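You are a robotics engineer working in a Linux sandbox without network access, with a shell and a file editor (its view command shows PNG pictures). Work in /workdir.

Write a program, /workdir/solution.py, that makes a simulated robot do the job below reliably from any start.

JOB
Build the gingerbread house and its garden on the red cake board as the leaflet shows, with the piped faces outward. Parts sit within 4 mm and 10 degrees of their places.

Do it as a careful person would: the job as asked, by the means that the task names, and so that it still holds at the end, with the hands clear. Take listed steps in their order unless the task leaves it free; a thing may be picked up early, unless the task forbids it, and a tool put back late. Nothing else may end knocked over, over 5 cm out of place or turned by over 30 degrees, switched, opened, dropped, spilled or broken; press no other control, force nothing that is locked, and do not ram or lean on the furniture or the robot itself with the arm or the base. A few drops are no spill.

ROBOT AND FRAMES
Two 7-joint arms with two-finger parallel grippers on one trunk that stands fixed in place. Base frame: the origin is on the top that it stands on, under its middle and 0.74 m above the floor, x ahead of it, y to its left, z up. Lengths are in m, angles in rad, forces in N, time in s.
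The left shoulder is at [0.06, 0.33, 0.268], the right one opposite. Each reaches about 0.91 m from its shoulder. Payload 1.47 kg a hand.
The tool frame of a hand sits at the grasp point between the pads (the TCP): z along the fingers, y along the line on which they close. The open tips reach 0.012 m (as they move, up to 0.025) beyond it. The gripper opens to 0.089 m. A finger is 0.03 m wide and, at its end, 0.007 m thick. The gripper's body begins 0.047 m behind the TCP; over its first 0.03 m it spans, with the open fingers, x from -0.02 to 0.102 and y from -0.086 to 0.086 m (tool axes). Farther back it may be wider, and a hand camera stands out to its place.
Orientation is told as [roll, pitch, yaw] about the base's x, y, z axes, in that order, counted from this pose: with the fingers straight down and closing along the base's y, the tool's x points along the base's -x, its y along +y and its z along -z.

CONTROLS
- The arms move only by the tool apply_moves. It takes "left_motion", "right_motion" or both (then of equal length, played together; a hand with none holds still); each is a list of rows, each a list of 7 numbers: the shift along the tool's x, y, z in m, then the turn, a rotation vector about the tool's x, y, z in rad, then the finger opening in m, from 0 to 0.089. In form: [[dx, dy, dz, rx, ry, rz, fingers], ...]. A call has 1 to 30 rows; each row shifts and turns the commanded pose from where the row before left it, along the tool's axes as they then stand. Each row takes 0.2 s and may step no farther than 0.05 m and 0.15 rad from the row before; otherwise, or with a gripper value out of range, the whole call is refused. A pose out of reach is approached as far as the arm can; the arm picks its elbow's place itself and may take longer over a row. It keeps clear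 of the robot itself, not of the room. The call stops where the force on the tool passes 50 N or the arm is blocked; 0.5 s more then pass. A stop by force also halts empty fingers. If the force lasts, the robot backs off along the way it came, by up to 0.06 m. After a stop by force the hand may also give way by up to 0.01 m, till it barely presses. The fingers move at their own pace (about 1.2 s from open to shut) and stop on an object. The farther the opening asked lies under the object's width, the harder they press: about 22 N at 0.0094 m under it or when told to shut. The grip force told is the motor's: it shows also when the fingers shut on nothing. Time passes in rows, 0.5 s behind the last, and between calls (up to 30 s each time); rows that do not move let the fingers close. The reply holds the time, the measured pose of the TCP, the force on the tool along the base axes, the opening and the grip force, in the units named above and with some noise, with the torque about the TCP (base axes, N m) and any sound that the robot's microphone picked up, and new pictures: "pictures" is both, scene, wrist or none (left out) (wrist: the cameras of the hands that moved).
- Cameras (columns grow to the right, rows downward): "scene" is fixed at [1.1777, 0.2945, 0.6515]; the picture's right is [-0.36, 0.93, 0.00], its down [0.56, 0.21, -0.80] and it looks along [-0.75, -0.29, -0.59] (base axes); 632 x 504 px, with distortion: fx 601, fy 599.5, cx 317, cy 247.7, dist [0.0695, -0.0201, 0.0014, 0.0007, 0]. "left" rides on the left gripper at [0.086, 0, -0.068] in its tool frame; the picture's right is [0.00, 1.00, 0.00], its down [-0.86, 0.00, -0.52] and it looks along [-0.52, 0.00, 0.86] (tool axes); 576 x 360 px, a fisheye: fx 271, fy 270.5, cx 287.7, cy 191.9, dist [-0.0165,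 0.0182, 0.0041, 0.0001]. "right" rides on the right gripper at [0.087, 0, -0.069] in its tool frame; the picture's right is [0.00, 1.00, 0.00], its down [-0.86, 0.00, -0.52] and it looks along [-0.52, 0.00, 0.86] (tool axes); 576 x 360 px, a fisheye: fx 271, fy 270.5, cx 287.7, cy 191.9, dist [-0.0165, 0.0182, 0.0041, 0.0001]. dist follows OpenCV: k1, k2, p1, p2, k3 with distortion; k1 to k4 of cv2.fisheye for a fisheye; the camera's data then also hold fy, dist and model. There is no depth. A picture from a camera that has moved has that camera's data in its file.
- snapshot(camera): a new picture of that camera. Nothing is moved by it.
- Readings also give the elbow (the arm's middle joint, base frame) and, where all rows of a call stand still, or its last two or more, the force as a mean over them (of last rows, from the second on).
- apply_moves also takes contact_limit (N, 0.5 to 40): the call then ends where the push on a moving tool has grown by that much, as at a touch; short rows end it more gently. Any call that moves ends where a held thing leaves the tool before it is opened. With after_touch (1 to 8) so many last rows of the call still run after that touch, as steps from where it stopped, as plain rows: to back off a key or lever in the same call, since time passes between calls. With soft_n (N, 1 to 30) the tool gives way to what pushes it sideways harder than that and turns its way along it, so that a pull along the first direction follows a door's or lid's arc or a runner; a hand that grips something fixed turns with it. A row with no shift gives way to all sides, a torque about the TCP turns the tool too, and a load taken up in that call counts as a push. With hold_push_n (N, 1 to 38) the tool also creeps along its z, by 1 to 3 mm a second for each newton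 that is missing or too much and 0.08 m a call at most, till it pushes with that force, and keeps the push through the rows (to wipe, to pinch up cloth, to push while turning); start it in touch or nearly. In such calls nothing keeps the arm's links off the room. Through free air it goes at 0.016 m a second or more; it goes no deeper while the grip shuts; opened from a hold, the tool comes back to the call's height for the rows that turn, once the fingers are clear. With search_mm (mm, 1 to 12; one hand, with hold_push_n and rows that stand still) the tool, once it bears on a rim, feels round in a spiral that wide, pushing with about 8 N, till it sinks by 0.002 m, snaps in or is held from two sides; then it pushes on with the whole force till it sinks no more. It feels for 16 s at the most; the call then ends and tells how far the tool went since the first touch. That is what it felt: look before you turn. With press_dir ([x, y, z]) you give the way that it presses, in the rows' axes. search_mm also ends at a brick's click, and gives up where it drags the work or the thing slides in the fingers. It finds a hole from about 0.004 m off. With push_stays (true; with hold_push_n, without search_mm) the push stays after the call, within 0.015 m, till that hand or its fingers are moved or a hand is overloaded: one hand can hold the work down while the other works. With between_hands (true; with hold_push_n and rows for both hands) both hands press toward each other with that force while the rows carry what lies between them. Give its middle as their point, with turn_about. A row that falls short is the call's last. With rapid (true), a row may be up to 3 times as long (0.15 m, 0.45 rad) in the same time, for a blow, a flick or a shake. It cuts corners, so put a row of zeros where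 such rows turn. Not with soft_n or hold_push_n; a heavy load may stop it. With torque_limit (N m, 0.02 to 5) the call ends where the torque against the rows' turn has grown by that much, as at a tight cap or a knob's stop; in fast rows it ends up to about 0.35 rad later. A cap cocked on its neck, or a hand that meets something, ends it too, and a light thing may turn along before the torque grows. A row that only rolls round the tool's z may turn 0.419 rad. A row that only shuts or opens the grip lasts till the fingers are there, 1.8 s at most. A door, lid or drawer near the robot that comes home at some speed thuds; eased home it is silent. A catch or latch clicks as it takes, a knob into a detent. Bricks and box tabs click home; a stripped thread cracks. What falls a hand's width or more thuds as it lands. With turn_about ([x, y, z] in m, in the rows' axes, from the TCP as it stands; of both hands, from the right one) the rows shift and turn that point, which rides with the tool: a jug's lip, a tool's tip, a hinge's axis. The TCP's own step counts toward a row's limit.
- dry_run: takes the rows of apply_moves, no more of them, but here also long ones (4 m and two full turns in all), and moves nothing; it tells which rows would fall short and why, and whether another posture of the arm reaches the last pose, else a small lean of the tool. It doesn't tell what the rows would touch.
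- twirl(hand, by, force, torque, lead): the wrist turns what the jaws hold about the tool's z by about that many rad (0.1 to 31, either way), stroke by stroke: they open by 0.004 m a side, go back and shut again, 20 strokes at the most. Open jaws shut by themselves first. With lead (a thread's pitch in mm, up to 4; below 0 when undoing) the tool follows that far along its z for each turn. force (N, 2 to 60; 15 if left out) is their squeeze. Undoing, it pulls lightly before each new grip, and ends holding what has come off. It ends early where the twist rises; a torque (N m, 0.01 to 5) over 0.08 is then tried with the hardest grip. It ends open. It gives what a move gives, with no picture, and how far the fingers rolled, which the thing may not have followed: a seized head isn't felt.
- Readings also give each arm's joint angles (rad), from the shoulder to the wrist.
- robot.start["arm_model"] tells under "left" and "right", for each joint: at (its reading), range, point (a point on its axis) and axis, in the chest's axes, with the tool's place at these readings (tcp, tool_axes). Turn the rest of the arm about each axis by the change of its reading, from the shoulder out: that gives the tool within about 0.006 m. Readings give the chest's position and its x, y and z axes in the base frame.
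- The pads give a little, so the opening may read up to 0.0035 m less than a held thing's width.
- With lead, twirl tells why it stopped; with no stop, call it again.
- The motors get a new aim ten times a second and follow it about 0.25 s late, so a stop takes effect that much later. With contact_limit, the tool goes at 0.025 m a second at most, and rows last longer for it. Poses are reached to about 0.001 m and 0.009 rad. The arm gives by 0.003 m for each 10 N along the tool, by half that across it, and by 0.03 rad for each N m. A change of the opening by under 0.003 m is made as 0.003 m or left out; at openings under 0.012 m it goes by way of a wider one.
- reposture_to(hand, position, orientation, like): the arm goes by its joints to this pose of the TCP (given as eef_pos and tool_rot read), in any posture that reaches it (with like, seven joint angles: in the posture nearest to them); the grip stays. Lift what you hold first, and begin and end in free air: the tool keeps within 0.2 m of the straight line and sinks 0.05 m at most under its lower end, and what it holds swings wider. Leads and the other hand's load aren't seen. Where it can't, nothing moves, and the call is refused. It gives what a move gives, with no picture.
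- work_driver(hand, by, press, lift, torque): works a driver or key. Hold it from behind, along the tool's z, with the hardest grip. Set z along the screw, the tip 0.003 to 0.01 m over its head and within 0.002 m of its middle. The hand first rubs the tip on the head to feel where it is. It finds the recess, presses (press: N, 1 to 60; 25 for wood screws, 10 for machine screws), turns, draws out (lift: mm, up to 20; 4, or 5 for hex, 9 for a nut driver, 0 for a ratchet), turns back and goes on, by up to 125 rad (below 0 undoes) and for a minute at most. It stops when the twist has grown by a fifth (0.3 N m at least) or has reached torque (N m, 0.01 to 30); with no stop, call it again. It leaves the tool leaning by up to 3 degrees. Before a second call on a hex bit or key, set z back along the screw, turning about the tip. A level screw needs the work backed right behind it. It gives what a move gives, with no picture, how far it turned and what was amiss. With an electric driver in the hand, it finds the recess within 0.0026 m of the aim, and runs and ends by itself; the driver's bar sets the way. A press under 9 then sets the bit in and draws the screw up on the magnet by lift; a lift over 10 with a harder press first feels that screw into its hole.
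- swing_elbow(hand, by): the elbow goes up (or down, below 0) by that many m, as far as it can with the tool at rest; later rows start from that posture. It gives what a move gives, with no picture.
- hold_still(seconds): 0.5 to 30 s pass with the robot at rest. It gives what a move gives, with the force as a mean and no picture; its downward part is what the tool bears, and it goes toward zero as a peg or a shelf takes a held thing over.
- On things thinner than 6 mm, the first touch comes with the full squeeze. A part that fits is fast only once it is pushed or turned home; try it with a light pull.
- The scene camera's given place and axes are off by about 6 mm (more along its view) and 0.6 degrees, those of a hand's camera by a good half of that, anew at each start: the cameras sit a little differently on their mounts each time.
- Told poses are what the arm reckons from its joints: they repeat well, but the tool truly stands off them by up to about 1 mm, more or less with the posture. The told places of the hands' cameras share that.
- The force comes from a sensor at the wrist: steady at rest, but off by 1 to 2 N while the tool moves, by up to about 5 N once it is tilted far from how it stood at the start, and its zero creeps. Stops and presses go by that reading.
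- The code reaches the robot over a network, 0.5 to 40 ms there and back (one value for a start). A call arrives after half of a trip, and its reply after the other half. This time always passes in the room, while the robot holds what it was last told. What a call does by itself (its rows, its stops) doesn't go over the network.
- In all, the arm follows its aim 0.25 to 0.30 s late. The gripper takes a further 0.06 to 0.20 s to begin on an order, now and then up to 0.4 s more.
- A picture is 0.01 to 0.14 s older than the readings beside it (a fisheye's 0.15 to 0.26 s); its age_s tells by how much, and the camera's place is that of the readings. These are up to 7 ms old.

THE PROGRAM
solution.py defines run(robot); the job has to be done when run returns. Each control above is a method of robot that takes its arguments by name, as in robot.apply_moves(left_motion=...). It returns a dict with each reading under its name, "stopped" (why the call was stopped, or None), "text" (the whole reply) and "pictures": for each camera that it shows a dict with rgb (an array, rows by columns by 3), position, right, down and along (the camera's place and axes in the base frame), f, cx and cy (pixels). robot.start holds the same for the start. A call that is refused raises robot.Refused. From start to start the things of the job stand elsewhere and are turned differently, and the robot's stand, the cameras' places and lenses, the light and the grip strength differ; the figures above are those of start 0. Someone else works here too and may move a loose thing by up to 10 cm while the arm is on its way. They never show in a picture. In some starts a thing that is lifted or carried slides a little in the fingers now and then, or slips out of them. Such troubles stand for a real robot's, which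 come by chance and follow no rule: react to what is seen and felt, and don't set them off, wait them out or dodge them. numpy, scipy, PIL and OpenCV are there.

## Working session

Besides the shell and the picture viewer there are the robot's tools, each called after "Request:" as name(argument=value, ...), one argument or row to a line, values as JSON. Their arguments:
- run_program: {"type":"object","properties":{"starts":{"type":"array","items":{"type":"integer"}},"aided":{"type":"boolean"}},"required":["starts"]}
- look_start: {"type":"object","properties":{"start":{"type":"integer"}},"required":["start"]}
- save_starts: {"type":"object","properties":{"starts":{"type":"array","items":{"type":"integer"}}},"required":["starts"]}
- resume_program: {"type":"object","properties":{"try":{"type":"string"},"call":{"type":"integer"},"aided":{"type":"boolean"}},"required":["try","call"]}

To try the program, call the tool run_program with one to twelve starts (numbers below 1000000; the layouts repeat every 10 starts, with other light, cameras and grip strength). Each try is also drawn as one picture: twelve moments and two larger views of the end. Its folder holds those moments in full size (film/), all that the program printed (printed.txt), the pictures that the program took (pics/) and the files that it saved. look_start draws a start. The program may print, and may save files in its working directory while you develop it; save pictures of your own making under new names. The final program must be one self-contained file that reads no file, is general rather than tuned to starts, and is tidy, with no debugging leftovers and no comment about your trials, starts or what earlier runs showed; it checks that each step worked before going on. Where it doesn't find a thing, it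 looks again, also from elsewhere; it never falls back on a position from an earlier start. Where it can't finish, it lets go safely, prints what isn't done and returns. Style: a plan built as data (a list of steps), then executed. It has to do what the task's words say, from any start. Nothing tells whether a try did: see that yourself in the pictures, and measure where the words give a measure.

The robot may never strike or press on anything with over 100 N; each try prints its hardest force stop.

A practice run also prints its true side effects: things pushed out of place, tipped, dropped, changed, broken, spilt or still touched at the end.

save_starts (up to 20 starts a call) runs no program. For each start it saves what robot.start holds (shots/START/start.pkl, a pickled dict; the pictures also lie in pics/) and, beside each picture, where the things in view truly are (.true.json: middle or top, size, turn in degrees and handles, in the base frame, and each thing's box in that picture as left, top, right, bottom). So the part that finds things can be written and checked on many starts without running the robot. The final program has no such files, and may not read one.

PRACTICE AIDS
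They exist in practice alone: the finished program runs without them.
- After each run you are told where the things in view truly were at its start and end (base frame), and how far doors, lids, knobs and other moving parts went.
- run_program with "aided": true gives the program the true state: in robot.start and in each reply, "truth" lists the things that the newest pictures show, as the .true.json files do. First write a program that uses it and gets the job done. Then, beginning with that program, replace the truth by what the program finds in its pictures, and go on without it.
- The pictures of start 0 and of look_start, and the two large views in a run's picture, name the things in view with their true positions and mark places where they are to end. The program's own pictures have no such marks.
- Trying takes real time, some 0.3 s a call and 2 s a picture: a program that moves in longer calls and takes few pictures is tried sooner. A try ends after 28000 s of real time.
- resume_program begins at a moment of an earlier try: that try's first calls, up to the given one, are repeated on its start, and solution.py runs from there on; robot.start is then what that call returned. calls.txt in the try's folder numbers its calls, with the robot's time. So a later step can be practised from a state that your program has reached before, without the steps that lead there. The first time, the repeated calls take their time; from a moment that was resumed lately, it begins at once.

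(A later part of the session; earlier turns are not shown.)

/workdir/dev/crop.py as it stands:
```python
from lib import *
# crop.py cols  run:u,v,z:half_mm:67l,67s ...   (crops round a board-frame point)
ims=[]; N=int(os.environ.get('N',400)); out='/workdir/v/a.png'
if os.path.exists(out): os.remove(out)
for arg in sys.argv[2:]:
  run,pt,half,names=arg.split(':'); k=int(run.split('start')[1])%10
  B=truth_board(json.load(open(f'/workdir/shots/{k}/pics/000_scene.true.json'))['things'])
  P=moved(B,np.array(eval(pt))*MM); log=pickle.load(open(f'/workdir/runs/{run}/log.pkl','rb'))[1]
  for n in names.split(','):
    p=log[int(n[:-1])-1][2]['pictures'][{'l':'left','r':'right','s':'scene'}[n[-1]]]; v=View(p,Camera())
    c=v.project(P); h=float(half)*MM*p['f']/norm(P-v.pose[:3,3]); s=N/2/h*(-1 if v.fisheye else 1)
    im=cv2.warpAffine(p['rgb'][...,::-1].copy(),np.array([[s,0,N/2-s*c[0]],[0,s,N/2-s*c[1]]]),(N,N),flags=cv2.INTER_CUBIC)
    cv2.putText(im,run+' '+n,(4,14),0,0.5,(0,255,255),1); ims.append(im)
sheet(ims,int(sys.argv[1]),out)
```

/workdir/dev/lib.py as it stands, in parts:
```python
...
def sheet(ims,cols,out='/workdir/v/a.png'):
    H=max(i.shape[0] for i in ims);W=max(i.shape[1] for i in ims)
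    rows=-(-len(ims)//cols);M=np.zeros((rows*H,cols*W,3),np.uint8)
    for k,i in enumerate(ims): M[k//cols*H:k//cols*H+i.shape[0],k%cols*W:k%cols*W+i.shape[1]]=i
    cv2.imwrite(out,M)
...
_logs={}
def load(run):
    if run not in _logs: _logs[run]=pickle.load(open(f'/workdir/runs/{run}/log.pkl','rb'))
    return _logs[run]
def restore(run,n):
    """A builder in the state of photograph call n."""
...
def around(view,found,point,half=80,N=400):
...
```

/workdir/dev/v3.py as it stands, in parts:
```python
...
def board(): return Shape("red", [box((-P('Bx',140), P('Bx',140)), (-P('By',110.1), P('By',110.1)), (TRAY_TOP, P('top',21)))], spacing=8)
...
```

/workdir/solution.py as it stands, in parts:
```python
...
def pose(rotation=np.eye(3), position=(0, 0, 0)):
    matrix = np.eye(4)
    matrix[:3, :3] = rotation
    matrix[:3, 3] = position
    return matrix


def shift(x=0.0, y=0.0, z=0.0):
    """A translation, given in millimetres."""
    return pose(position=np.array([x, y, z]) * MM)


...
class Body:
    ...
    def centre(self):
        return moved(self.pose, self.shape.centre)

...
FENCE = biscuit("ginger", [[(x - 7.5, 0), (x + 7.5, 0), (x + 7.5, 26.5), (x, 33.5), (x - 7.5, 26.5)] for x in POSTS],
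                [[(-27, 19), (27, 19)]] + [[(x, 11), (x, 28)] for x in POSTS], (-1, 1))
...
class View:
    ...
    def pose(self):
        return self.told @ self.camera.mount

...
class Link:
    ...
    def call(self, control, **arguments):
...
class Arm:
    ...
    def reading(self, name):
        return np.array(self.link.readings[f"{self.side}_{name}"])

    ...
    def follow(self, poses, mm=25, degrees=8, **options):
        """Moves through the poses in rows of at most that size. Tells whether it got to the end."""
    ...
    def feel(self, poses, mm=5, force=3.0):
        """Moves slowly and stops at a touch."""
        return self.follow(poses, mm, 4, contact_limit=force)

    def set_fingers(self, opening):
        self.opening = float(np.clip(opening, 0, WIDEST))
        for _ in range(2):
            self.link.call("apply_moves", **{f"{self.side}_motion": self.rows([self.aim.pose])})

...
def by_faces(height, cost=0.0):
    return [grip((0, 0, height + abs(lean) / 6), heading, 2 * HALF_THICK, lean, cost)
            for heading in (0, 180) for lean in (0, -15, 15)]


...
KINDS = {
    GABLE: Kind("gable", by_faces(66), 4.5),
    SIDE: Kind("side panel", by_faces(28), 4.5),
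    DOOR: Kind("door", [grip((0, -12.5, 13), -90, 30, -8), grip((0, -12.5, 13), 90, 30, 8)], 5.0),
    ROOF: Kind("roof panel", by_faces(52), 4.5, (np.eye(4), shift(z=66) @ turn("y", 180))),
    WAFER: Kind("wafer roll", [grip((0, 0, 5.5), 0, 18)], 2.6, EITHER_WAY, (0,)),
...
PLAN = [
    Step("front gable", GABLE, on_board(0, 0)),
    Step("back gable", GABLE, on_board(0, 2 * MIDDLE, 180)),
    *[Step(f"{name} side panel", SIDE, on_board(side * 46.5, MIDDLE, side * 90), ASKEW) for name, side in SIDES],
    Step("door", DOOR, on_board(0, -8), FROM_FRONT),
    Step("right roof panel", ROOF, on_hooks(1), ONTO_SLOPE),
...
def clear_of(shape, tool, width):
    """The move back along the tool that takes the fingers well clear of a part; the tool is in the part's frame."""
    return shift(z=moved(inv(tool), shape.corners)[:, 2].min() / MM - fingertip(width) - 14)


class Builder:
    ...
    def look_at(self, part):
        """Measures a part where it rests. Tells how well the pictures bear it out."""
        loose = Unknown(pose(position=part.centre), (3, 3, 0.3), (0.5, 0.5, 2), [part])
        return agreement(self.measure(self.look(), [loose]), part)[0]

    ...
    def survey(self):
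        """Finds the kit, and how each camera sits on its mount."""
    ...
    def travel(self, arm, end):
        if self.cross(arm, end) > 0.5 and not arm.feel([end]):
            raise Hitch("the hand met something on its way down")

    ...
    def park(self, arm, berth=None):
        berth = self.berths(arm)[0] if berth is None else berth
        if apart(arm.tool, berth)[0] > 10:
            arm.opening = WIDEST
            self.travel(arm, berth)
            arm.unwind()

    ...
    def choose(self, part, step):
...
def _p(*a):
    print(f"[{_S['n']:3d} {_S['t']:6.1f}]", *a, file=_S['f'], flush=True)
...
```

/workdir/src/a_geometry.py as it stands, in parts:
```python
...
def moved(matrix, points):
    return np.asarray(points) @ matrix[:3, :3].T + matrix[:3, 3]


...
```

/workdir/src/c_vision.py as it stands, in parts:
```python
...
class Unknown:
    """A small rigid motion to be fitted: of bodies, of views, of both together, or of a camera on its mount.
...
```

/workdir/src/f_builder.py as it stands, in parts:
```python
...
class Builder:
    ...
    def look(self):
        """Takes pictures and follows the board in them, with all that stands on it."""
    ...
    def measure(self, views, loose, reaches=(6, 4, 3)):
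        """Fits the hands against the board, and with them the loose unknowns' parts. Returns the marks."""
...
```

```bash
cd /workdir && cat dev/exp1.py | head -60; ls runs/011_start0; for r in 011_start0 011_start2 011_start5; do grep -v -E "apply|fit" runs/$r/log.txt | cut -c12-200 | head -24; done
```

```text
def _run(robot):
    b = Builder(robot); b.survey()
    done = []
    for name in ('right forked tree', 'right pointed tree', 'right fence', 'front right drop', 'wafer roll on the ridge', 'right side panel', 'door', 'right roof panel', 'back gable'):
        step = next(s for s in PLAN if s.name == name)
        part = max((p for p in b.parts if p.shape is step.shape), key=lambda p: p.centre[1])
        _p('TEST', name)
        try:
            move = b.choose(part, step); arm = move.arm
            depth = fingertip(move.grip.width) - moved(inv(move.pick), part.shape.corners)[:, 2].min() / MM
            above = move.pick @ shift(z=-depth - 14)
            arm.opening = move.grip.width + 16
            b.travel(arm, part.pose @ above)
            _p('agree', b.look(part, (3, 2, 0.2), (1, 0.2, 2)))
            arm.feel([part.pose @ above, part.pose @ move.pick])
            for sq in (1, 2, 3, 4, 5, 6, 6.5, 7):
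                arm.set_fingers(move.grip.width - sq)
                if 'heard' in _LOG[-1][2]: break
                arm.set_fingers(move.grip.width + 8)
            arm.set_fingers(move.grip.width + 12)
            arm.follow([part.pose @ above], 6)
            if arm.side == 'right' or name.endswith('drop'): b.park(arm)
        except Hitch as e:
            _p('HITCH', e)
calls.txt
film
film.png
log.pkl
log.txt
pics
printed.txt
solution.py
]       repos l 0  [290.9  51.  299.5] q [-0.   0.3 -0.   1.4  0.   1.4  0.8] F [ 0.1 -0.4 -0.1] w 88.8 0.0  
]       repos r 0  [-200.  -215.6  280.3] q [ 0.2 -0.2  0.1  2.1  0.   1.2  1.7] F [ 0.  -0.4 -0. ] w 88.8 0.1  
]       repos r 0  [-199.8 -214.3  149.7] q [ 0.2 -0.   0.1  2.3  0.   0.9  1.7] F [-0.1 -0.2 -0.4] w 69.9 0.0  
] SURVEY [457.8  94.6  -0.    0.    0.   44.7] [array([ 1.1, -4. , -9.5,  0. ,  0.3,  0.1]), array([ 3.1,  1.2, -1.2, -0.2, -0. ,  0.5]), array([-1.5, -0.7,  6.4, -0.7,  0.1, -0.3])]
] TEST right forked tree
]   move left [  0.    0.   56.7 180.    0.    0. ] [0. 0. 0. 0. 0. 0.]
] agree 0.9212121212121213
] TEST right pointed tree
]   move left [ -6.4   0.   94.4 178.5  -0.   23.5] [   0.    0.    0.   -0.   -0. -180.]
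] agree 0.8421052631578947
] TEST right fence
]   move left [ -0.   -0.   36.7   0.  180.    0. ] [0. 0. 0. 0. 0. 0.]
] agree 0.8113207547169812
] TEST front right drop
]   move left [   0.     6.5   35.4  119.3 -119.3   15.7] [0. 0. 0. 0. 0. 0.]
] agree 0.9622641509433962
] TEST wafer roll on the ridge
]   move right [  0.    0.   30.5 180.    0.    0. ] [0. 0. 0. 0. 0. 0.]
] agree 0.7130434782608696
] TEST right side panel
]   move left [ -0.   -0.   52.7   0.  180.    0. ] [0. 0. 0. 0. 0. 0.]
] agree 0.8806818181818182
] TEST door
]   move left [   0.   -15.9   37.4 -123.1  123.1    8.6] [0. 0. 0. 0. 0. 0.]
]       repos l 0  [291.1  51.5 300. ] q [ 0.1  0.1 -0.   1.7  0.   1.3  1. ] F [-0.3  0.  -0.2] w 88.9 0.1  
]       repos r 0  [-200.1 -215.   280.6] q [-0.1 -0.3  0.2  2.2  0.1  1.2  1.4] F [-0.3  0.   0.3] w 88.9 0.2  
]       repos l 0  [289.5  49.5 169.8] q [ 0.4  0.2 -0.3  1.9  0.1  1.   1. ] F [-0.3  0.2 -0.1] w 69.8 0.0  
]       repos r 0  [-199.4 -215.5  150.6] q [ 0.  -0.2  0.1  2.5  0.   0.8  1.5] F [0.3 0.1 0.6] w 69.8 0.1  
] SURVEY [414.3  28.   -0.    0.   -0.   47.1] [array([ 2. ,  1.6, -3.8,  0.1,  0.6, -0.1]), array([ -0.1,  -0.2, -11.1,  -0.2,   0.1,  -0.1]), array([ 3.1,  4.5, 12.9, -0.1,  0.3,  0.7])]
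] TEST right forked tree
]   move left [  0.    0.   56.7 180.    0.    0. ] [0. 0. 0. 0. 0. 0.]
] agree 0.9415584415584416
] TEST right pointed tree
]   move left [  0.    0.   92.7 180.    0.    0. ] [  0.   0.   0.   0.   0. 180.]
] agree 0.8647342995169082
] TEST right fence
]   move left [ -0.   -0.   36.7   0.  180.    0. ] [0. 0. 0. 0. 0. 0.]
] agree 0.8217054263565892
] TEST front right drop
]   move left [   0.     6.5   35.4  119.3 -119.3   15.7] [0. 0. 0. 0. 0. 0.]
] agree 0.0
] TEST wafer roll on the ridge
]   move right [  0.    0.   30.5 180.    0.    0. ] [0. 0. 0. 0. 0. 0.]
] agree 0.6808510638297872
] TEST right side panel
]   move left [ -0.   -0.   52.7   0.  180.    0. ] [0. 0. 0. 0. 0. 0.]
] agree 0.9252873563218391
] TEST door
]       repos l 0  [290.   50.7 300.5] q [ 0.1  0.3 -0.1  1.4  0.   1.4  0.9] F [-0.   0.3 -0.1] w 88.8 0.1  
]       repos r 0  [-199.8 -215.3  280.2] q [ 0.  -0.3  0.2  2.2  0.1  1.2  1.6] F [-0.1 -0.1 -0.1] w 88.8 0.0  
]       repos r 0  [-199.9 -215.1  149.7] q [ 0.2 -0.1  0.1  2.4  0.   0.8  1.7] F [-0.1 -0.  -0.4] w 70.1 0.0  
] SURVEY [444.7  70.    0.   -0.    0.   43.1] [array([-1.3, -0.9,  1.8, -0.2,  0. , -0.2]), array([-3.1, -3.9,  1. ,  0.3,  0. ,  0.2]), array([ 7.3,  2.1,  0.4,  0.6,  0.2, -0.4])]
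] TEST right forked tree
]   move left [  0.    0.   56.7 180.   -0.   -0. ] [0. 0. 0. 0. 0. 0.]
] agree 0.8383233532934131
] TEST right pointed tree
]   move left [ -6.4   0.   94.4 178.5  -0.   23.5] [   0.    0.    0.   -0.   -0. -180.]
] agree 0.8380952380952381
] TEST right fence
]   move left [ -0.   -0.   36.7   0.  180.    0. ] [0. 0. 0. 0. 0. 0.]
] agree 0.87248322147651
] TEST front right drop
]   move left [   0.     6.5   35.4  119.3 -119.3   15.7] [0. 0. 0. 0. 0. 0.]
] agree 0.9333333333333333
] TEST wafer roll on the ridge
]   move right [  0.    0.   30.5 180.    0.    0. ] [0. 0. 0. 0. 0. 0.]
] agree 0.8037383177570093
] TEST right side panel
]   move left [ -0.   -0.   52.7   0.  180.    0. ] [0. 0. 0. 0. 0. 0.]
] agree 0.8516483516483516
] TEST door
]   move left [   0.   -15.9   37.4 -123.1  123.1    8.6] [0. 0. 0. 0. 0. 0.]
```

```bash
cd /workdir/dev && cat > gr.py <<'E'
# gr.py runs: every finger order under 13 mm with the reading after it
from lib import *
import lib
for run in sys.argv[1:]:
    start,log=load(run); out=[]; prev=None; t0=0
    for n,(c,a,r) in enumerate(log,1):
        if isinstance(r,str) or c!='apply_moves': continue
        for h in('left','right'):
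            rows=a.get(h+'_motion')
            if not rows or a.get('pictures'): continue
            o=[round(x[6]*1000,1) for x in rows]; o=[x for i,x in enumerate(o) if i==0 or x!=o[i-1]]
            if min(o)<12.4:
                s='%s=%.1f/%.0f%s'%('>'.join('%g'%x for x in o),r[h+'_width']*1000,r[h+'_grip_force'],'!' if 'heard' in r else '')
                key=(o,round(r[h+'_grip_force']/6))
                if key!=prev: out.append(s)
                prev=key
            elif prev: out.append('|'); prev=None
    print(run,' '.join(out)); lib._logs.clear()
E
python gr.py 011_start0 011_start5 012_start2 012_start5 015_start21 015_start24 015_start28
```

```text
011_start0 6=7.1/2 | 5=6.9/19 | 4=6.9/19 | 3=6.9/8 | 2=6.9/10 | 1=8.0/22! | 6=6.9/19 | 5=7.1/4 | 4=6.9/7 | 3=6.9/7 | 2=6.9/12 | 1=6.9/22 | 0.5=6.9/22 | 0=6.9/22 | 6=6.4/17 | 5=6.9/3 | 4=6.4/7 | 3=6.4/8 | 2=6.4/8 | 1=6.0/21 | 0.5=6.0/22 | 0=6.0/21 | 12=14.7/5 | 11.5=14.5/6 | 11=14.5/6 | 6=6.9/2 | 5=6.4/18 | 4=6.4/4 | 3=6.4/7 | 2=6.4/9 | 1=6.0/21 | 0.5=6.0/21 | 0=6.0/21 | 6=6.9/2 | 5=6.4/18 | 4=6.9/5 | 3=6.9/7 | 2=6.4/20 | 1=6.4/22 | 0.5=6.4/21 | 0=6.4/22 | 6=6.9/2 | 5=6.4/18 | 4=6.9/5 | 3=6.4/8 | 2=6.4/8 | 1=6.0/22 | 0.5=6.0/21 | 0=6.0/21 |
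011_start5 6=7.2/3 | 5=6.7/24! | 6=7.2/22 | 5=7.2/6 | 4=6.7/10 | 3=6.7/24! | 6=6.7/2 | 5=6.0/23 | 4=6.0/26 | 3=5.6/27 | 2=5.6/27 | 1=5.6/27 | 0.5=5.6/27 | 0=5.6/27 | 12=12.4/3 | 11.5=12.4/3 | 11=12.4/3 | 6=6.7/4 | 5=6.5/23 | 4=6.0/26 | 3=6.0/26 | 2=6.0/28 | 1=6.0/27 | 0.5=6.0/27 | 0=6.0/27 | 6=6.7/4 | 5=6.0/23 | 4=5.6/26 | 3=5.6/27 | 2=5.6/27 | 1=5.6/27 | 0.5=5.6/27 | 0=5.6/27 | 6=6.7/2 | 5=6.5/23 | 4=6.5/26 | 3=6.5/24 | 2=6.0/27 | 1=6.0/28 | 0.5=6.0/27 | 0=6.0/27 |
012_start2 4=5.9/23 | 4=5.9/5 | 4=5.9/5 | 14>13>12>11>10>9>8>7>6>5>4=5.9/5 4=5.9/5 | 13.6>10.4>7.2>4=5.9/5 4=5.9/5 | 8=8.2/0 4=5.9/6 | 9=8.2/0 4=5.9/5 | 7=8.2/0 3.5=5.5/26 | 10.5=10.9/0 4=5.5/5 | 7.6=8.2/0 2.5=5.5/12 | 9=8.2/0 5.5=5.9/0 | 4=5.5/4 | 4=5.5/5 | 4=5.5/5 | 4=5.5/5 | 14>13>12>11>10>9>8>7>6>5>4=5.1/27 4=5.1/27 | 13.6>10.4>7.2>4=5.5/5 4=5.5/5 | 8=8.2/0 4=5.5/5 | 9=8.2/0 4=5.5/6 | 7=8.2/0 3.5=5.1/27 3.5=5.1/27 | 10.5=10.9/0 4=5.5/5 | 7.6=8.2/0 2.5=5.5/12 | 9=8.2/0 5.5=5.9/0 | 4=5.5/5 | 4=5.5/5 | 4=5.5/5 | 4=5.5/5 | 14>13>12>11>10>9>8>7>6>5>4=5.1/27 4=5.1/27 | 13.6>10.4>7.2>4=5.5/5 4=5.5/5 | 8=8.2/0 4=5.5/6 | 9=8.2/0 4=5.5/5 | 7=8.2/0 3.5=5.1/26 | 10.5=10.9/0 4=5.5/5 | 7.6=8.2/0 2.5=5.5/12 | 9=8.2/0 5.5=5.9/0 | 4=5.5/4 | 4=5.5/5 | 4=5.5/5 | 4=5.5/5 | 14>13>12>11>10>9>8>7>6>5>4=5.5/8 4=5.5/7 | 13.6>10.4>7.2>4=5.5/6 4=5.5/5 | 8=8.2/0 4=5.5/8 | 9=8.2/0 4=5.5/5 | 7=8.2/0 3.5=5.5/7 | 10.5=10.9/0 4=5.5/5 | 7.6=8.2/0 2.5=5.5/11 | 9=8.2/0 5.5=5.9/0 | 4=5.5/4 | 4=5.5/5 | 4=5.5/5 | 4=5.5/5 | 14>13>12>11>10>9>8>7>6>5>4=5.5/7 4=5.5/8 | 13.6>10.4>7.2>4=5.5/5 4=5.5/5 | 8=8.2/0 4=5.5/5 | 9=8.2/0 4=5.5/8 | 7=8.2/0 3.5=5.1/26 | 10.5=10.9/0 4=5.5/4 | 7.6=8.2/0 2.5=5.1/26 | 9=8.2/0 5.5=5.9/0 | 4=5.5/5 | 4=5.5/5 | 4=5.5/5 | 4=5.5/5 | 14>13>12>11>10>9>8>7>6>5>4=5.5/7 4=5.5/7 | 13.6>10.4>7.2>4=9.7/0 4=5.1/26 | 8=8.2/0 4=5.5/7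 | 9=8.2/0 4=5.5/5 | 7=8.2/0 3.5=5.1/27 | 10.5=10.9/0 4=5.5/4 | 7.6=8.2/0 2.5=5.1/27 | 9=8.2/0 5.5=5.9/0 | 4=5.5/4 |
012_start5 4=6.7/8 | 4=6.5/24 | 4=6.0/26 | 14>13>12>11>10>9>8>7>6>5>4=6.0/23 4=6.0/27 | 13.6>10.4>7.2>4=6.5/5 4=6.5/5 | 8=7.9/0 4=6.5/5 | 9=7.9/0 4=6.5/6 | 7=7.9/0 3.5=6.0/26 | 10.5=10.8/0 4=6.5/6 | 7.6=7.9/0 2.5=6.0/24 2.5=6.0/28 | 9=7.9/0 5.5=6.5/1 | 4=6.0/26 | 4=6.5/6 | 4=6.5/5 | 4=6.5/6 | 14>13>12>11>10>9>8>7>6>5>4=6.0/26 4=6.0/26 | 13.6>10.4>7.2>4=6.5/6 4=6.5/6 | 8=7.9/0 4=6.5/5 | 9=7.9/0 4=6.5/5 | 7=7.9/0 3.5=6.0/26 | 10.5=10.8/0 4=6.5/5 | 7.6=7.9/0 2.5=6.0/12 | 9=7.9/0 5.5=6.5/1 | 4=6.0/26 | 4=6.5/5 | 4=6.5/6 | 4=6.5/5 | 14>13>12>11>10>9>8>7>6>5>4=6.0/25 4=6.0/26 | 13.6>10.4>7.2>4=6.5/6 4=6.5/6 | 8=7.9/0 4=6.0/8 | 9=7.9/0 4=6.0/26 | 7=7.9/0 3.5=6.0/25 | 10.5=10.8/0 4=6.5/6 | 7.6=7.9/0 2.5=6.0/12 | 9=7.9/0 5.5=6.5/0 | 4=6.0/26 | 4=6.5/6 | 4=6.5/6 | 4=6.5/6 | 14>13>12>11>10>9>8>7>6>5>4=6.5/6 4=6.5/6 | 13.6>10.4>7.2>4=6.5/6 4=6.5/6 | 8=7.9/0 4=6.5/5 | 9=7.9/0 4=6.5/6 | 7=7.9/0 3.5=6.0/25 | 10.5=10.8/0 4=6.5/6 | 7.6=7.9/0 2.5=6.0/23 | 9=7.9/0 5.5=6.5/1 | 4=6.0/26 | 4=6.5/6 | 4=6.5/5 | 4=6.5/5 | 14>13>12>11>10>9>8>7>6>5>4=6.5/7 4=6.5/6 | 13.6>10.4>7.2>4=6.5/6 4=6.5/5 | 8=7.9/0 4=6.5/5 | 9=7.9/0 4=6.0/18 4=6.0/27 | 7=7.9/0 3.5=6.0/26 | 10.5=10.8/0 4=6.5/6 | 7.6=7.9/0 2.5=6.0/25 2.5=6.0/27 | 9=7.9/0 5.5=6.5/3 | 4=6.0/25 | 4=6.5/5 | 4=6.5/5 | 4=6.5/6 | 14>13>12>11>10>9>8>7>6>5>4=6.5/5 4=6.5/6 | 13.6>10.4>7.2>4=6.5/5 4=6.5/6 | 8=7.9/0 4=6.0/7 | 9=7.9/0 4=6.0/26 | 7=7.9/0 3.5=6.0/24 | 10.5=10.8/0 4=6.5/6 | 7.6=7.9/0 2.5=6.0/20 2.5=6.0/28 | 9=7.9/0 5.5=6.5/1 | 4=6.0/25 |
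015_start21 2.5=6.1/25 | 2.5=6.3/26 | 2.5=6.3/26 | 2.5=6.1/26 | 2.5=6.7/11 | 2.5=6.7/10 |
015_start24 2.5=6.0/25 12.1=12.0/0 | 2.5=6.0/25 | 2.5=6.8/12 | 2.5=6.8/12 | 2.5=6.0/26 | 2.5=6.8/11 |
015_start28 2.5=6.5/23 | 2.5=6.5/23 | 2.5=6.0/25 | 2.5=6.0/23 | 2.5=6.5/24 | 2.5=6.5/24 |
```

```bash
cd /workdir && cat > dev/exp3.py <<'E'

def _run(robot):
    b = Builder(robot); b.survey()
    rng = np.random.default_rng(int(b.board.pose[0, 3] * 1e6))
    R = [(14, 10.5, 4), (14, 11, 5), (14, 6.4, 3.3), (14, 6.1, 3.0), (12.2, 6.1), (16, 6.1), (20, 6.2), (12.5, 9.3, 6.1), (12.5, 9.3, 6.1, 3.0), (13, 9.8, 6.6, 3.5), (15, 12, 4), (13, 10, 4)]
    res = {r: [] for r in R}
    for name, sgn in (('right side panel', 1), ('left fence', -1)):
        step = next(s for s in PLAN if s.name == name)
        part = max((p for p in b.parts if p.shape is step.shape), key=lambda p: sgn * p.centre[1])
        KINDS[FENCE].grips = by_faces(14)
        move = b.choose(part, step); arm = move.arm
        above = move.pick @ clear_of(part.shape, move.pick, 7)
        arm.opening = 21
        b.travel(arm, part.pose @ above); b.look_at(part)
        arm.feel([part.pose @ above, part.pose @ move.pick])
        for rnd in range(5):
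            arm.set_fingers(16)
            arm.follow([part.pose @ move.pick @ shift(y=rng.normal() * .4)])
            for r in R:
                arm.opening = 24; b.link.call("apply_moves", **{f"{arm.side}_motion": arm.rows([arm.aim.pose])})
                out = []
                for o in r:
                    arm.opening = o; t = b.link.readings['time_s']
                    rep = b.link.call("apply_moves", **{f"{arm.side}_motion": arm.rows([arm.aim.pose])})
                    if o < 7: out.append('%.0f%s' % (arm.reading('grip_force'), '*' if rep['stopped'] else ''))
                res[r].append('>'.join(out))
        arm.set_fingers(20); arm.follow([part.pose @ above], 6); b.park(arm)
    for r in R: _p('RES', r, ' '.join(res[r]))
E
cat src/[a-z]_*.py dev/exp3.py > solution.py
```

```text
(no output)
```

Request:
run_program(
  starts=[0,2,5,7],
  aided=true,
)

```text
start 0: the program ran to its end; ended at 687 s after 547 calls; force stops 0; side effects: none; picture: runs/016_start0/film.png
truly, at the start (base frame, m): red cake board middle [0.458, 0.094, 0.02], turned 45.0 degrees; gingerbread gable middle [0.217, 0.004, 0.058], turned 45.0 degrees; gingerbread gable middle [0.552, 0.334, 0.058], turned 45.0 degrees; gingerbread roof panel middle [0.262, -0.042, 0.043], turned 45.0 degrees; gingerbread roof panel middle [0.597, 0.288, 0.043], turned 45.0 degrees; gingerbread side panel middle [0.329, -0.067, 0.036], turned 45.0 degrees; gingerbread side panel middle [0.621, 0.22, 0.036], turned 45.0 degrees; chocolate door middle [0.187, -0.116, 0.033], turned 45.0 degrees; forked tree biscuit middle [0.258, -0.137, 0.043], turned 45.0 degrees; pointed tree biscuit middle [0.311, -0.177, 0.052], turned 45.0 degrees; gingerbread fence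 middle [0.378, -0.11, 0.026], turned 45.0 degrees; forked tree biscuit middle [0.693, 0.29, 0.043], turned 45.0 degrees; pointed tree biscuit middle [0.731, 0.237, 0.052], turned 45.0 degrees; gingerbread fence middle [0.663, 0.17, 0.026], turned 45.0 degrees; wafer roll middle [0.573, -0.023, 0.019], turned -45.0 degrees; yellow fruit drop middle [0.431, -0.149, 0.021], turned 45.0 degrees
truly, at the end (base frame, m): red cake board middle [0.458, 0.094, 0.02], turned 45.0 degrees; gingerbread gable middle [0.217, 0.004, 0.058], turned 45.0 degrees; gingerbread gable middle [0.552, 0.334, 0.058], turned 45.0 degrees; gingerbread roof panel middle [0.262, -0.042, 0.043], turned 45.0 degrees; gingerbread roof panel middle [0.597, 0.288, 0.043], turned 45.0 degrees; gingerbread side panel middle [0.329, -0.067, 0.036], turned 45.0 degrees; gingerbread side panel middle [0.621, 0.22, 0.036], turned 45.0 degrees; chocolate door middle [0.187, -0.116, 0.033], turned 45.0 degrees; forked tree biscuit middle [0.258, -0.137, 0.043], turned 45.0 degrees; pointed tree biscuit middle [0.311, -0.177, 0.052], turned 45.0 degrees; gingerbread fence middle [0.377, -0.111, 0.026], turned 44.0 degrees; forked tree biscuit middle [0.693, 0.29, 0.043], turned 45.0 degrees; pointed tree biscuit middle [0.731, 0.237, 0.052], turned 45.0 degrees; gingerbread fence middle [0.663, 0.17, 0.026], turned 45.0 degrees; wafer roll middle [0.573, -0.023, 0.019], turned -45.0 degrees; yellow fruit drop middle [0.431, -0.149, 0.021], turned 45.0 degrees
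real 629 cpu 10

start 2: the program ran to its end; ended at 653 s after 549 calls; force stops 0; side effects: none; picture: runs/016_start2/film.png
truly, at the start (base frame, m): red cake board middle [0.414, 0.028, 0.02], turned 47.0 degrees; gingerbread gable middle [0.177, -0.073, 0.058], turned 47.0 degrees; gingerbread gable middle [0.498, 0.271, 0.058], turned 47.0 degrees; gingerbread roof panel middle [0.225, -0.117, 0.043], turned 47.0 degrees; gingerbread roof panel middle [0.545, 0.227, 0.043], turned 47.0 degrees; gingerbread side panel middle [0.293, -0.139, 0.036], turned 47.0 degrees; gingerbread side panel middle [0.572, 0.161, 0.036], turned 47.0 degrees; chocolate door middle [0.154, -0.194, 0.033], turned 47.0 degrees; forked tree biscuit middle [0.225, -0.213, 0.043], turned 47.0 degrees; pointed tree biscuit middle [0.279, -0.25, 0.052], turned 47.0 degrees; gingerbread fence middle [0.344, -0.18, 0.026], turned 47.0 degrees; forked tree biscuit middle [0.64, 0.234, 0.043], turned 47.0 degrees; pointed tree biscuit middle [0.681, 0.182, 0.052], turned 47.0 degrees; gingerbread fence middle [0.617, 0.113, 0.026], turned 47.0 degrees; wafer roll middle [0.535, -0.085, 0.019], turned -43.0 degrees; yellow fruit drop middle [0.398, -0.217, 0.021], turned 47.0 degrees
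truly, at the end (base frame, m): red cake board middle [0.414, 0.028, 0.02], turned 47.0 degrees; gingerbread gable middle [0.177, -0.073, 0.058], turned 47.0 degrees; gingerbread gable middle [0.498, 0.271, 0.058], turned 47.0 degrees; gingerbread roof panel middle [0.225, -0.117, 0.043], turned 47.0 degrees; gingerbread roof panel middle [0.545, 0.227, 0.043], turned 47.0 degrees; gingerbread side panel middle [0.293, -0.139, 0.036], turned 47.0 degrees; gingerbread side panel middle [0.571, 0.161, 0.036], turned 47.0 degrees; chocolate door middle [0.154, -0.194, 0.033], turned 47.0 degrees; forked tree biscuit middle [0.225, -0.213, 0.043], turned 47.0 degrees; pointed tree biscuit middle [0.279, -0.25, 0.052], turned 47.0 degrees; gingerbread fence middle [0.343, -0.18, 0.026], turned 47.0 degrees; forked tree biscuit middle [0.64, 0.234, 0.043], turned 47.0 degrees; pointed tree biscuit middle [0.681, 0.182, 0.052], turned 47.0 degrees; gingerbread fence middle [0.617, 0.113, 0.026], turned 47.0 degrees; wafer roll middle [0.535, -0.085, 0.019], turned -43.0 degrees; yellow fruit drop middle [0.398, -0.217, 0.021], turned 47.0 degrees
real 609 cpu 10

start 5: the program ran to its end; ended at 654 s after 548 calls; force stops 0; side effects: none; picture: runs/016_start5/film.png
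truly, at the start (base frame, m): red cake board middle [0.444, 0.07, 0.02], turned 43.0 degrees; gingerbread gable middle [0.201, -0.014, 0.058], turned 43.0 degrees; gingerbread gable middle [0.544, 0.307, 0.058], turned 43.0 degrees; gingerbread roof panel middle [0.245, -0.061, 0.043], turned 43.0 degrees; gingerbread roof panel middle [0.588, 0.26, 0.043], turned 43.0 degrees; gingerbread side panel middle [0.311, -0.088, 0.036], turned 43.0 degrees; gingerbread side panel middle [0.611, 0.192, 0.036], turned 43.0 degrees; chocolate door middle [0.168, -0.133, 0.033], turned 43.0 degrees; forked tree biscuit middle [0.238, -0.157, 0.043], turned 43.0 degrees; pointed tree biscuit middle [0.29, -0.197, 0.052], turned 43.0 degrees; gingerbread fence middle [0.359, -0.132, 0.026], turned 43.0 degrees; forked tree biscuit middle [0.684, 0.26, 0.043], turned 43.0 degrees; pointed tree biscuit middle [0.721, 0.206, 0.052], turned 43.0 degrees; gingerbread fence middle [0.651, 0.141, 0.026], turned 43.0 degrees; wafer roll middle [0.557, -0.05, 0.019], turned -47.0 degrees; yellow fruit drop middle [0.411, -0.173, 0.021], turned 43.0 degrees
truly, at the end (base frame, m): red cake board middle [0.444, 0.07, 0.02], turned 43.0 degrees; gingerbread gable middle [0.201, -0.014, 0.058], turned 43.0 degrees; gingerbread gable middle [0.544, 0.307, 0.058], turned 43.0 degrees; gingerbread roof panel middle [0.245, -0.061, 0.043], turned 43.0 degrees; gingerbread roof panel middle [0.588, 0.26, 0.043], turned 43.0 degrees; gingerbread side panel middle [0.311, -0.088, 0.036], turned 43.0 degrees; gingerbread side panel middle [0.611, 0.192, 0.036], turned 43.0 degrees; chocolate door middle [0.168, -0.133, 0.033], turned 43.0 degrees; forked tree biscuit middle [0.238, -0.157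, 0.043], turned 43.0 degrees; pointed tree biscuit middle [0.29, -0.197, 0.052], turned 43.0 degrees; gingerbread fence middle [0.359, -0.132, 0.026], turned 42.0 degrees; forked tree biscuit middle [0.684, 0.26, 0.043], turned 43.0 degrees; pointed tree biscuit middle [0.721, 0.206, 0.052], turned 43.0 degrees; gingerbread fence middle [0.651, 0.141, 0.026], turned 43.0 degrees; wafer roll middle [0.557, -0.05, 0.019], turned -47.0 degrees; yellow fruit drop middle [0.411, -0.173, 0.021], turned 43.0 degrees
real 600 cpu 10

start 7: the program ran to its end; ended at 694 s after 546 calls; force stops 0; side effects: none; picture: runs/016_start7/film.png
truly, at the start (base frame, m): red cake board middle [0.391, 0.023, 0.02], turned 43.0 degrees; gingerbread gable middle [0.148, -0.06, 0.058], turned 43.0 degrees; gingerbread gable middle [0.491, 0.26, 0.058], turned 43.0 degrees; gingerbread roof panel middle [0.192, -0.108, 0.043], turned 43.0 degrees; gingerbread roof panel middle [0.536, 0.213, 0.043], turned 43.0 degrees; gingerbread side panel middle [0.259, -0.135, 0.036], turned 43.0 degrees; gingerbread side panel middle [0.558, 0.145, 0.036], turned 43.0 degrees; chocolate door middle [0.115, -0.179, 0.033], turned 43.0 degrees; forked tree biscuit middle [0.185, -0.203, 0.043], turned 43.0 degrees; pointed tree biscuit middle [0.237, -0.244, 0.052], turned 43.0 degrees; gingerbread fence middle [0.307, -0.179, 0.026], turned 43.0 degrees; forked tree biscuit middle [0.631, 0.213, 0.043], turned 43.0 degrees; pointed tree biscuit middle [0.668, 0.159, 0.052], turned 43.0 degrees; gingerbread fence middle [0.599, 0.094, 0.026], turned 43.0 degrees; wafer roll middle [0.504, -0.097, 0.019], turned -47.0 degrees; yellow fruit drop middle [0.358, -0.22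, 0.021], turned 43.0 degrees
truly, at the end (base frame, m): red cake board middle [0.391, 0.023, 0.02], turned 43.0 degrees; gingerbread gable middle [0.148, -0.06, 0.058], turned 43.0 degrees; gingerbread gable middle [0.491, 0.26, 0.058], turned 43.0 degrees; gingerbread roof panel middle [0.192, -0.108, 0.043], turned 43.0 degrees; gingerbread roof panel middle [0.536, 0.213, 0.043], turned 43.0 degrees; gingerbread side panel middle [0.259, -0.135, 0.036], turned 43.0 degrees; gingerbread side panel middle [0.557, 0.145, 0.036], turned 43.0 degrees; chocolate door middle [0.115, -0.179, 0.033], turned 43.0 degrees; forked tree biscuit middle [0.185, -0.203, 0.043], turned 43.0 degrees; pointed tree biscuit middle [0.237, -0.244, 0.052], turned 43.0 degrees; gingerbread fence middle [0.306, -0.179, 0.026], turned 42.0 degrees; forked tree biscuit middle [0.631, 0.213, 0.043], turned 43.0 degrees; pointed tree biscuit middle [0.668, 0.159, 0.052], turned 43.0 degrees; gingerbread fence middle [0.599, 0.094, 0.026], turned 43.0 degrees; wafer roll middle [0.504, -0.097, 0.019], turned -47.0 degrees; yellow fruit drop middle [0.358, -0.22, 0.021], turned 43.0 degrees
real 638 cpu 10
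```

```bash
cd /workdir && grep -h RES runs/016*/log.txt | sed 's/.*RES //' | sort -s -t')' -k1,1
```

```text
(12.2, 6.1) 1 1 2 1 2 2 2 0 1 2
(12.2, 6.1) 0 0 0 0 0 1 0 1 0 0
(12.2, 6.1) 2 1 1 1 1 0 0 0 0 0
(12.2, 6.1) 1 0 0 0 0 2 1 1 1 1
(12.5, 9.3, 6.1) 0 0 1 2 1 2 1 2 1 0
(12.5, 9.3, 6.1) 2 0 1 1 2 1 0 0 1 0
(12.5, 9.3, 6.1) 3 2 2 2 3 0 2 0 0 2
(12.5, 9.3, 6.1) 2 0 1 1 2 0 1 0 0 0
(12.5, 9.3, 6.1, 3.0) 2>19 2>19 1>18 0>18 2>19 3>19 1>18 2>8* 0>18 0>8
(12.5, 9.3, 6.1, 3.0) 2>27 0>26 2>26 0>27 1>27 0>13 0>26 2>27 0>0 2>27
(12.5, 9.3, 6.1, 3.0) 2>25 2>26 2>26 1>25 2>25 0>27 2>27 0>27 0>10 0>27
(12.5, 9.3, 6.1, 3.0) 2>26 2>26 0>25 0>11 1>28 0>27 2>25 1>25 2>26 0>10
(13, 10, 4) 4 4 4 4 4 4 4 4 4 4
(13, 10, 4) 5 5 5 5 5 5 6 5 5 5
(13, 10, 4) 15 6 6 6 5 5 6 5 5 5
(13, 10, 4) 5 5 5 6 5 6 5 6 5 5
(13, 9.8, 6.6, 3.5) 2>19 1>19 2>19 1>19 0>7 2>18 2>19 1>18 1>19 0>7
(13, 9.8, 6.6, 3.5) 0>22 0>16 0>25 0>8 0>8 1>26 1>27 0>1 0>9 0>8
(13, 9.8, 6.6, 3.5) 2>24 0>27 1>25 0>10 1>25 1>27 1>26 0>27 0>22 0>21
(13, 9.8, 6.6, 3.5) 1>26 0>26 0>25 1>25 1>26 0>8 2>25 0>25 2>26 2>26
(14, 10.5, 4) 6 4 4 4 4 3 19 4 3 3
(14, 10.5, 4) 24 5 5 5 5 7 5 5 6 5
(14, 10.5, 4) 15 18 21 6 6 23 5 6 5 5
(14, 10.5, 4) 8 5 5 6 6 8 6 6 6 5
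(14, 11, 5) 18 4 4 4 4 18 18 4 2 3
(14, 11, 5) 6 5 5 6 5 5 5 5 6 5
(14, 11, 5) 6 6 6 5 6 6 5 6 4 5
(14, 11, 5) 5 5 5 5 6 6 6 6 6 6
(14, 6.1, 3.0) 1>19 1>19 1>19 1>19 1>19 2>18 2>19 2>7 1>18 1>18
(14, 6.1, 3.0) 0>26 0>10 0>10 0>27 0>26 1>24 1>26 0>27 0>26 0>26
(14, 6.1, 3.0) 2>24 2>25 1>25 1>25 1>25 0>26 0>26 0>27 0>27 0>27
(14, 6.1, 3.0) 1>24 1>25 1>26 0>26 1>26 2>24 1>25 2>25 2>25 1>25
(14, 6.4, 3.3) 1>19 0>19 0>18 0>18 0>7 2>18 2>18 0>18 0>19 0>6
(14, 6.4, 3.3) 1>26 0>26 0>26 0>24 0>16 0>22 0>10 0>27 0>27 0>27
(14, 6.4, 3.3) 1>24 1>24 2>25 1>25 1>25 1>25 0>27 0>27 0>26 0>27
(14, 6.4, 3.3) 0>21 1>25 0>10 1>25 0>25 0>22 1>25 1>25 1>25 1>26
(15, 12, 4) 5 5 5 5 4 5 5 5 4 4
(15, 12, 4) 5 5 5 5 5 5 5 5 5 5
(15, 12, 4) 16 6 6 6 5 5 6 5 6 5
(15, 12, 4) 6 5 5 6 5 5 6 6 6 6
(16, 6.1) 2 0 0 0 0 2 2 2 3 3
(16, 6.1) 0 0 0 0 0 0 0 0 0 0
(16, 6.1) 3 0 0 0 0 0 0 0 0 0
(16, 6.1) 0 0 0 0 0 0 0 0 0 0
(20, 6.2) 0 1 0 1 1 3 0 2 0 0
(20, 6.2) 0 0 0 0 0 0 0 0 0 0
(20, 6.2) 0 2 2 2 2 0 0 0 0 0
(20, 6.2) 2 0 0 0 0 1 2 2 3 2
```

```bash
cd /workdir && ./lr 015_start27 120 166 | cut -c1-170; grep -h wide runs/015*/log.txt | wc -l
```

```text
120 l 20 [-338. 18. 141.8] F [-0.6 -0.2 0.] w 43.5 0.0 
122 l 10 c3 [-337.4 17.1 92.1] F [-0.5 0.2 -0.2] w 43.5 0.0 
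123 fit [-0.4 0.6 -0.1 0.1 0.1 -0.6] | white:0.91/64,0.00/0,0.95/653 door:0.95/64,0.00/0,0.62/37
124 l 11 c3 [-338.3 25.4 48.3] F [-0.6 0.3 -0.2] w 43.5 0.1 
125 l 1 [-338.3 25.2 48.5] F [-0.5 0.2 0.1] w 29.5 17.1 
126 l 1 [-338.3 25.2 48.5] F [-0.6 0.1 0.2] w 29.5 16.8 
127 l 3 [-336.6 25.1 63.7] F [-0.6 0.2 -0.5] w 29.5 17.3 
128 l 24 [2.2 -31.6 172.7] F [-0.7 0.1 -0.3] w 29.5 17.5 
130 l 20 c3 [1.8 -32.7 75.4] F [-0.6 -0.1 0.] w 29.5 17.3 
131 r 28 [-191.2 -191.5 147.8] F [-0.8 0.8 -0.3] w 88.7 0.1 
132 repos r 0 [-190.9 -191.9 147.6] F [-1.2 1.2 0.1] w 88.7 0.1 
133 fit [0.1 -0.1 0.1 0. 0.1 0.] | white:0.91/490,0.92/466,0.95/551 door:0.56/52,0.33/15,0.33/6
133 wide [-1.9 -0.1 3.9 0. 2. 0.] 0.61/83
134 l 9 c4 [1.9 -23.1 70.2] F [-0.7 0.5 0.4] w 29.5 17.5 TOUCH row 8 
135 l 3 [0.6 -24. 70.2] F [0.7 0.9 3.5] w 29.5 17.2 
136 l 5 c4 [0.2 -23.3 70.] F [-0.5 0.3 0.1] w 29.5 17.8 TOUCH row 4 
137 l 3 [-0. -22.6 66.7] F [-0.6 0.1 -0.3] w 29.5 16.9 
138 l 4 c4 [0.3 -22.7 63.1] F [-0.9 0.3 0.5] w 29.5 17.2 TOUCH row 4 
139 l 3 [0.6 -23.9 63.4] F [-1.6 2.7 5.5] w 29.5 17.3 
140 l 2 c4 [0.6 -23.5 63.5] F [-0.9 0.1 0.5] w 29.5 17.3 TOUCH row 2 
141 l 3 [0.6 -22.8 63.5] F [-0.5 -0.4 4.5] w 29.5 17.6 
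143 l 1 [0.4 -22.6 63.5] F [-0.8 0. -0.4] w 36.0 0.1 
144 l 1 [0.4 -22.6 63.5] F [-0.8 0. -0.4] w 36.0 0.0 
145 l 8 [1. -28.1 105.7] F [-0.7 0.3 -0.4] w 36.0 0.1 
146 l 14 [249.3 50.8 168.3] F [-0.6 0.3 -0.4] w 88.7 0.1 
147 fit [-0.1 0.1 -0. 0.2 -0. 0.1] | white:0.83/493,0.92/486,0.95/644 gable:1.00/76,0.81/113,0.70/116
147 INSPECT gab:0.82/305/0.9/1 gab:0.86/251/1.7/1 sid:0.82/88/2.6/2 sid:0.85/124/0.8/1 doo:0.71/104/1.8/1
147 PLACED door [0.9 1.5 -0.3 0.6 -0.1 -0.6]
147 STEP right roof panel
148 move left [-0. -0. 76.7 0. 180. 0.] [0. 0. 0. 0. 0. 0.]
149 l 26 [235.1 41.1 113.5] F [-0.9 0. -0.4] w 20.5 0.0 
150 l 1 c3 [234.6 40. 115.] F [-0.8 0. -0.4] w 20.5 0.1 
151 fit [0.2 0.1 -0. 0.2 0.3 0.3] | white:0.58/31,0.92/485,0.95/634 roof :0.88/124,0.48/181,0.79/311
152 l 7 c3 [235.1 40.1 86.] F [-0.9 0.1 -0.3] w 20.5 0.2 
153 l 1 [234.8 40.3 86.8] F [-0.9 0.2 -0.3] w 6.0 21.7 
154 l 1 [234.8 40.3 86.8] F [-0.9 0.3 -0.4] w 6.0 21.9 
155 l 3 [234.4 40.3 101.] F [-1.1 0. -0.7] w 6.0 21.8 
156 l 19 [-3.3 43. 160.1] F [-0.8 0. -0.7] w 6.0 21.9 
158 l 5 c3 [-2.9 42.3 137.8] F [-0.6 -0.2 -0.8] w 6.0 21.5 
159 fit [-0.5 0. -0. 0. -0.2 0.2] | white:0.80/301,0.92/486,0.97/612 roof :0.49/82,0.61/67,0.45/329
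159 wide [2.5 0.1 5.8 -0.1 2.6 0.1] 0.87/476
160 l 9 c4 [-8.1 44.3 128.] F [-0.6 -0. -0.8] w 6.0 21.9 
162 l 1 [-8.3 44.3 128.1] F [-0.7 0.1 -0.3] w 12.0 0.1 
163 l 1 [-8.3 44.3 128.1] F [-0.7 0.1 -0.3] w 12.0 0.0 
164 l 5 [-29.5 43.5 142.9] F [-0.5 0.1 -0.5] w 12.0 0.0 
165 l 20 [249.8 50. 179.2] F [-0.7 0.6 0.] w 88.7 0.0 
166 l 2 c3 [249.9 49.5 169.5] F [-0.8 0.3 -0.2] w 88.7 0.0 
125
```

```bash
cd /workdir && for r in runs/01[045]*; do echo -n "$(basename $r): "; sed -n '/STEP wafer/,/STEP left forked/p' $r/log.txt | grep -o -E " w (1[0-9]|20)\.[0-9] [0-9.]+" | tr -d '\n' | sed 's/ w / | /g'; echo; done; sed -n '/TEST wafer/,/TEST right side/p' runs/011_start0/log.txt | grep -o -E " w [0-9.]+ [0-9.]+.*" | tr -d '\n' | cut -c1-600; echo;  sed -n '/TEST wafer/,/TEST right side/p' runs/011_start5/log.txt | grep -o -E " w [0-9.]+ [0-9.]+.*" | tr -d '\n'| cut -c1-600; cd dev; N=320 python crop.py 4 "015_start29:(0,-165,19):65:179r,191r,196r,208r" "015_start29:(0,42,135):65:218r,220r" "015_start28:(0,42,135):65:182r,184r"; python - <<'E'
import pickle
s,l=pickle.load(open('/workdir/runs/015_start29/log.pkl','rb'))
print([t for t in s['truth'] if 'wafer' in t['name']])
E
```

```text
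010_start0:  | 16.1 2.1 | 16.1 2.9 | 16.1 2.2 | 16.1 2.6 | 16.1 2.2
010_start3: 
010_start5:  | 15.6 2.6 | 15.6 2.5 | 15.6 2.9 | 15.6 3.1 | 15.6 2.7
010_start7: 
014_start0:  | 16.3 1.5 | 16.3 1.2 | 16.3 1.5 | 16.3 1.7 | 16.3 1.4 | 16.3 1.4
014_start2: 
014_start3:  | 16.0 2.0 | 16.0 1.9 | 16.0 2.2 | 16.0 2.0 | 16.0 1.8 | 16.0 2.2
014_start7: 
015_start21:  | 16.0 2.5 | 16.0 1.9 | 16.0 2.0 | 16.0 2.1 | 16.0 2.3 | 16.0 2.2
015_start22:  | 16.3 1.9 | 16.3 1.8 | 16.3 1.8 | 16.3 1.3 | 16.3 1.8 | 16.3 1.7
015_start24:  | 16.4 2.2 | 16.4 2.1 | 16.4 1.4 | 16.4 2.0 | 16.4 2.0 | 16.4 1.7
015_start25:  | 15.8 2.2 | 15.8 2.2 | 15.8 1.9 | 15.8 2.3 | 15.8 2.0 | 15.8 1.8
015_start26:  | 16.3 1.8 | 16.3 1.3 | 16.3 1.5 | 16.3 1.9 | 16.3 1.6 | 16.3 2.2
015_start27:  | 16.0 2.0 | 16.0 1.9 | 16.0 2.6 | 16.0 1.8 | 16.0 1.7 | 16.0 2.4
015_start28:  | 16.0 2.2 | 16.0 1.9 | 16.0 1.6 | 16.0 1.5 | 16.0 1.4 | 16.0 1.9
015_start29:  | 14.7 10.6 | 20.5 0.7 | 16.0 1.2 | 15.7 0.8 | 15.4 1.2 | 15.4 1.2 | 15.4 1.3 | 15.4 0.7 | 15.4 1.7 | 15.4 1.4
 w 34.0 0.1   w 34.0 0.0   w 17.3 0.7   w 26.0 0.1   w 16.8 1.7   w 25.5 0.1   w 16.1 2.3   w 25.5 0.0   w 15.6 3.1   w 26.5 0.0   w 15.2 3.4   w 26.0 0.1   w 14.7 4.7   w 26.5 0.0   w 14.5 5.5   w 26.0 0.1   w 14.5 6.0   w 26.0 0.0   w 29.9 0.0   w 29.9 0.0   w 69.9 0.0  

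 w 34.0 0.0   w 34.0 0.0   w 17.3 0.4   w 26.0 0.0   w 18.0 0.1 stopped in row 3 (right hand): the held thing left the tool; the commanded pose is now the measured one  w 26.0 0.0   w 15.1 0.5   w 26.0 0.1   w 24.0 0.4 stopped in row 3 (right hand): the held thing left the tool; the commanded pose is now the measured one  w 26.0 0.0   w 13.2 1.6   w 26.4 0.0   w 12.4 3.2   w 26.0 0.0   w 12.4 3.1   w 26.0 0.1   w 12.4 2.7   w 26.0 0.0   w 30.0 0.1   w 30.0 0.0   w 70.1 0.1  
[{'name': 'wafer roll', 'centre': [0.542, -0.073, 0.019], 'size': [0.018, 0.018, 0.11], 'yaw': -45.0, 'tilt': 90, 'foot_top_z': [0.01, 0.028]}]Traceback (most recent call last):
  File "/workdir/dev/crop.py", line 10, in <module>
    p=log[int(n[:-1])-1][2]['pictures'][{'l':'left','r':'right','s':'scene'}[n[-1]]]; v=View(p,Camera())
      ~~~~~~~~~~~~~~~~~~~~~~~~~~~~~~~~~^^^^^^^^^^^^^^^^^^^^^^^^^^^^^^^^^^^^^^^^^^^^^
KeyError: 'right'
```

View /workdir/v/a.png

```text
The path /workdir/v/a.png does not exist. Please provide a valid path.
```

```bash
cd /workdir/dev && cat > t8.py <<'E'
from lib import *
ims=[]
for run,n in (('015_start24',281),('015_start27',226)):
    b=restore(run,n); views=b.look()
    f=b.measure(views,[Unknown(pose(position=p.centre),.01,.01,[p]) for p in b.placed.values()])
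    ims+=[around(v,[m for m in f if m.body.shape in KINDS],moved(b.board.pose,(0,.035,.07)),105,520) for v in views]
sheet(ims,3)
E
python t8.py
```

```text
(no output)
```

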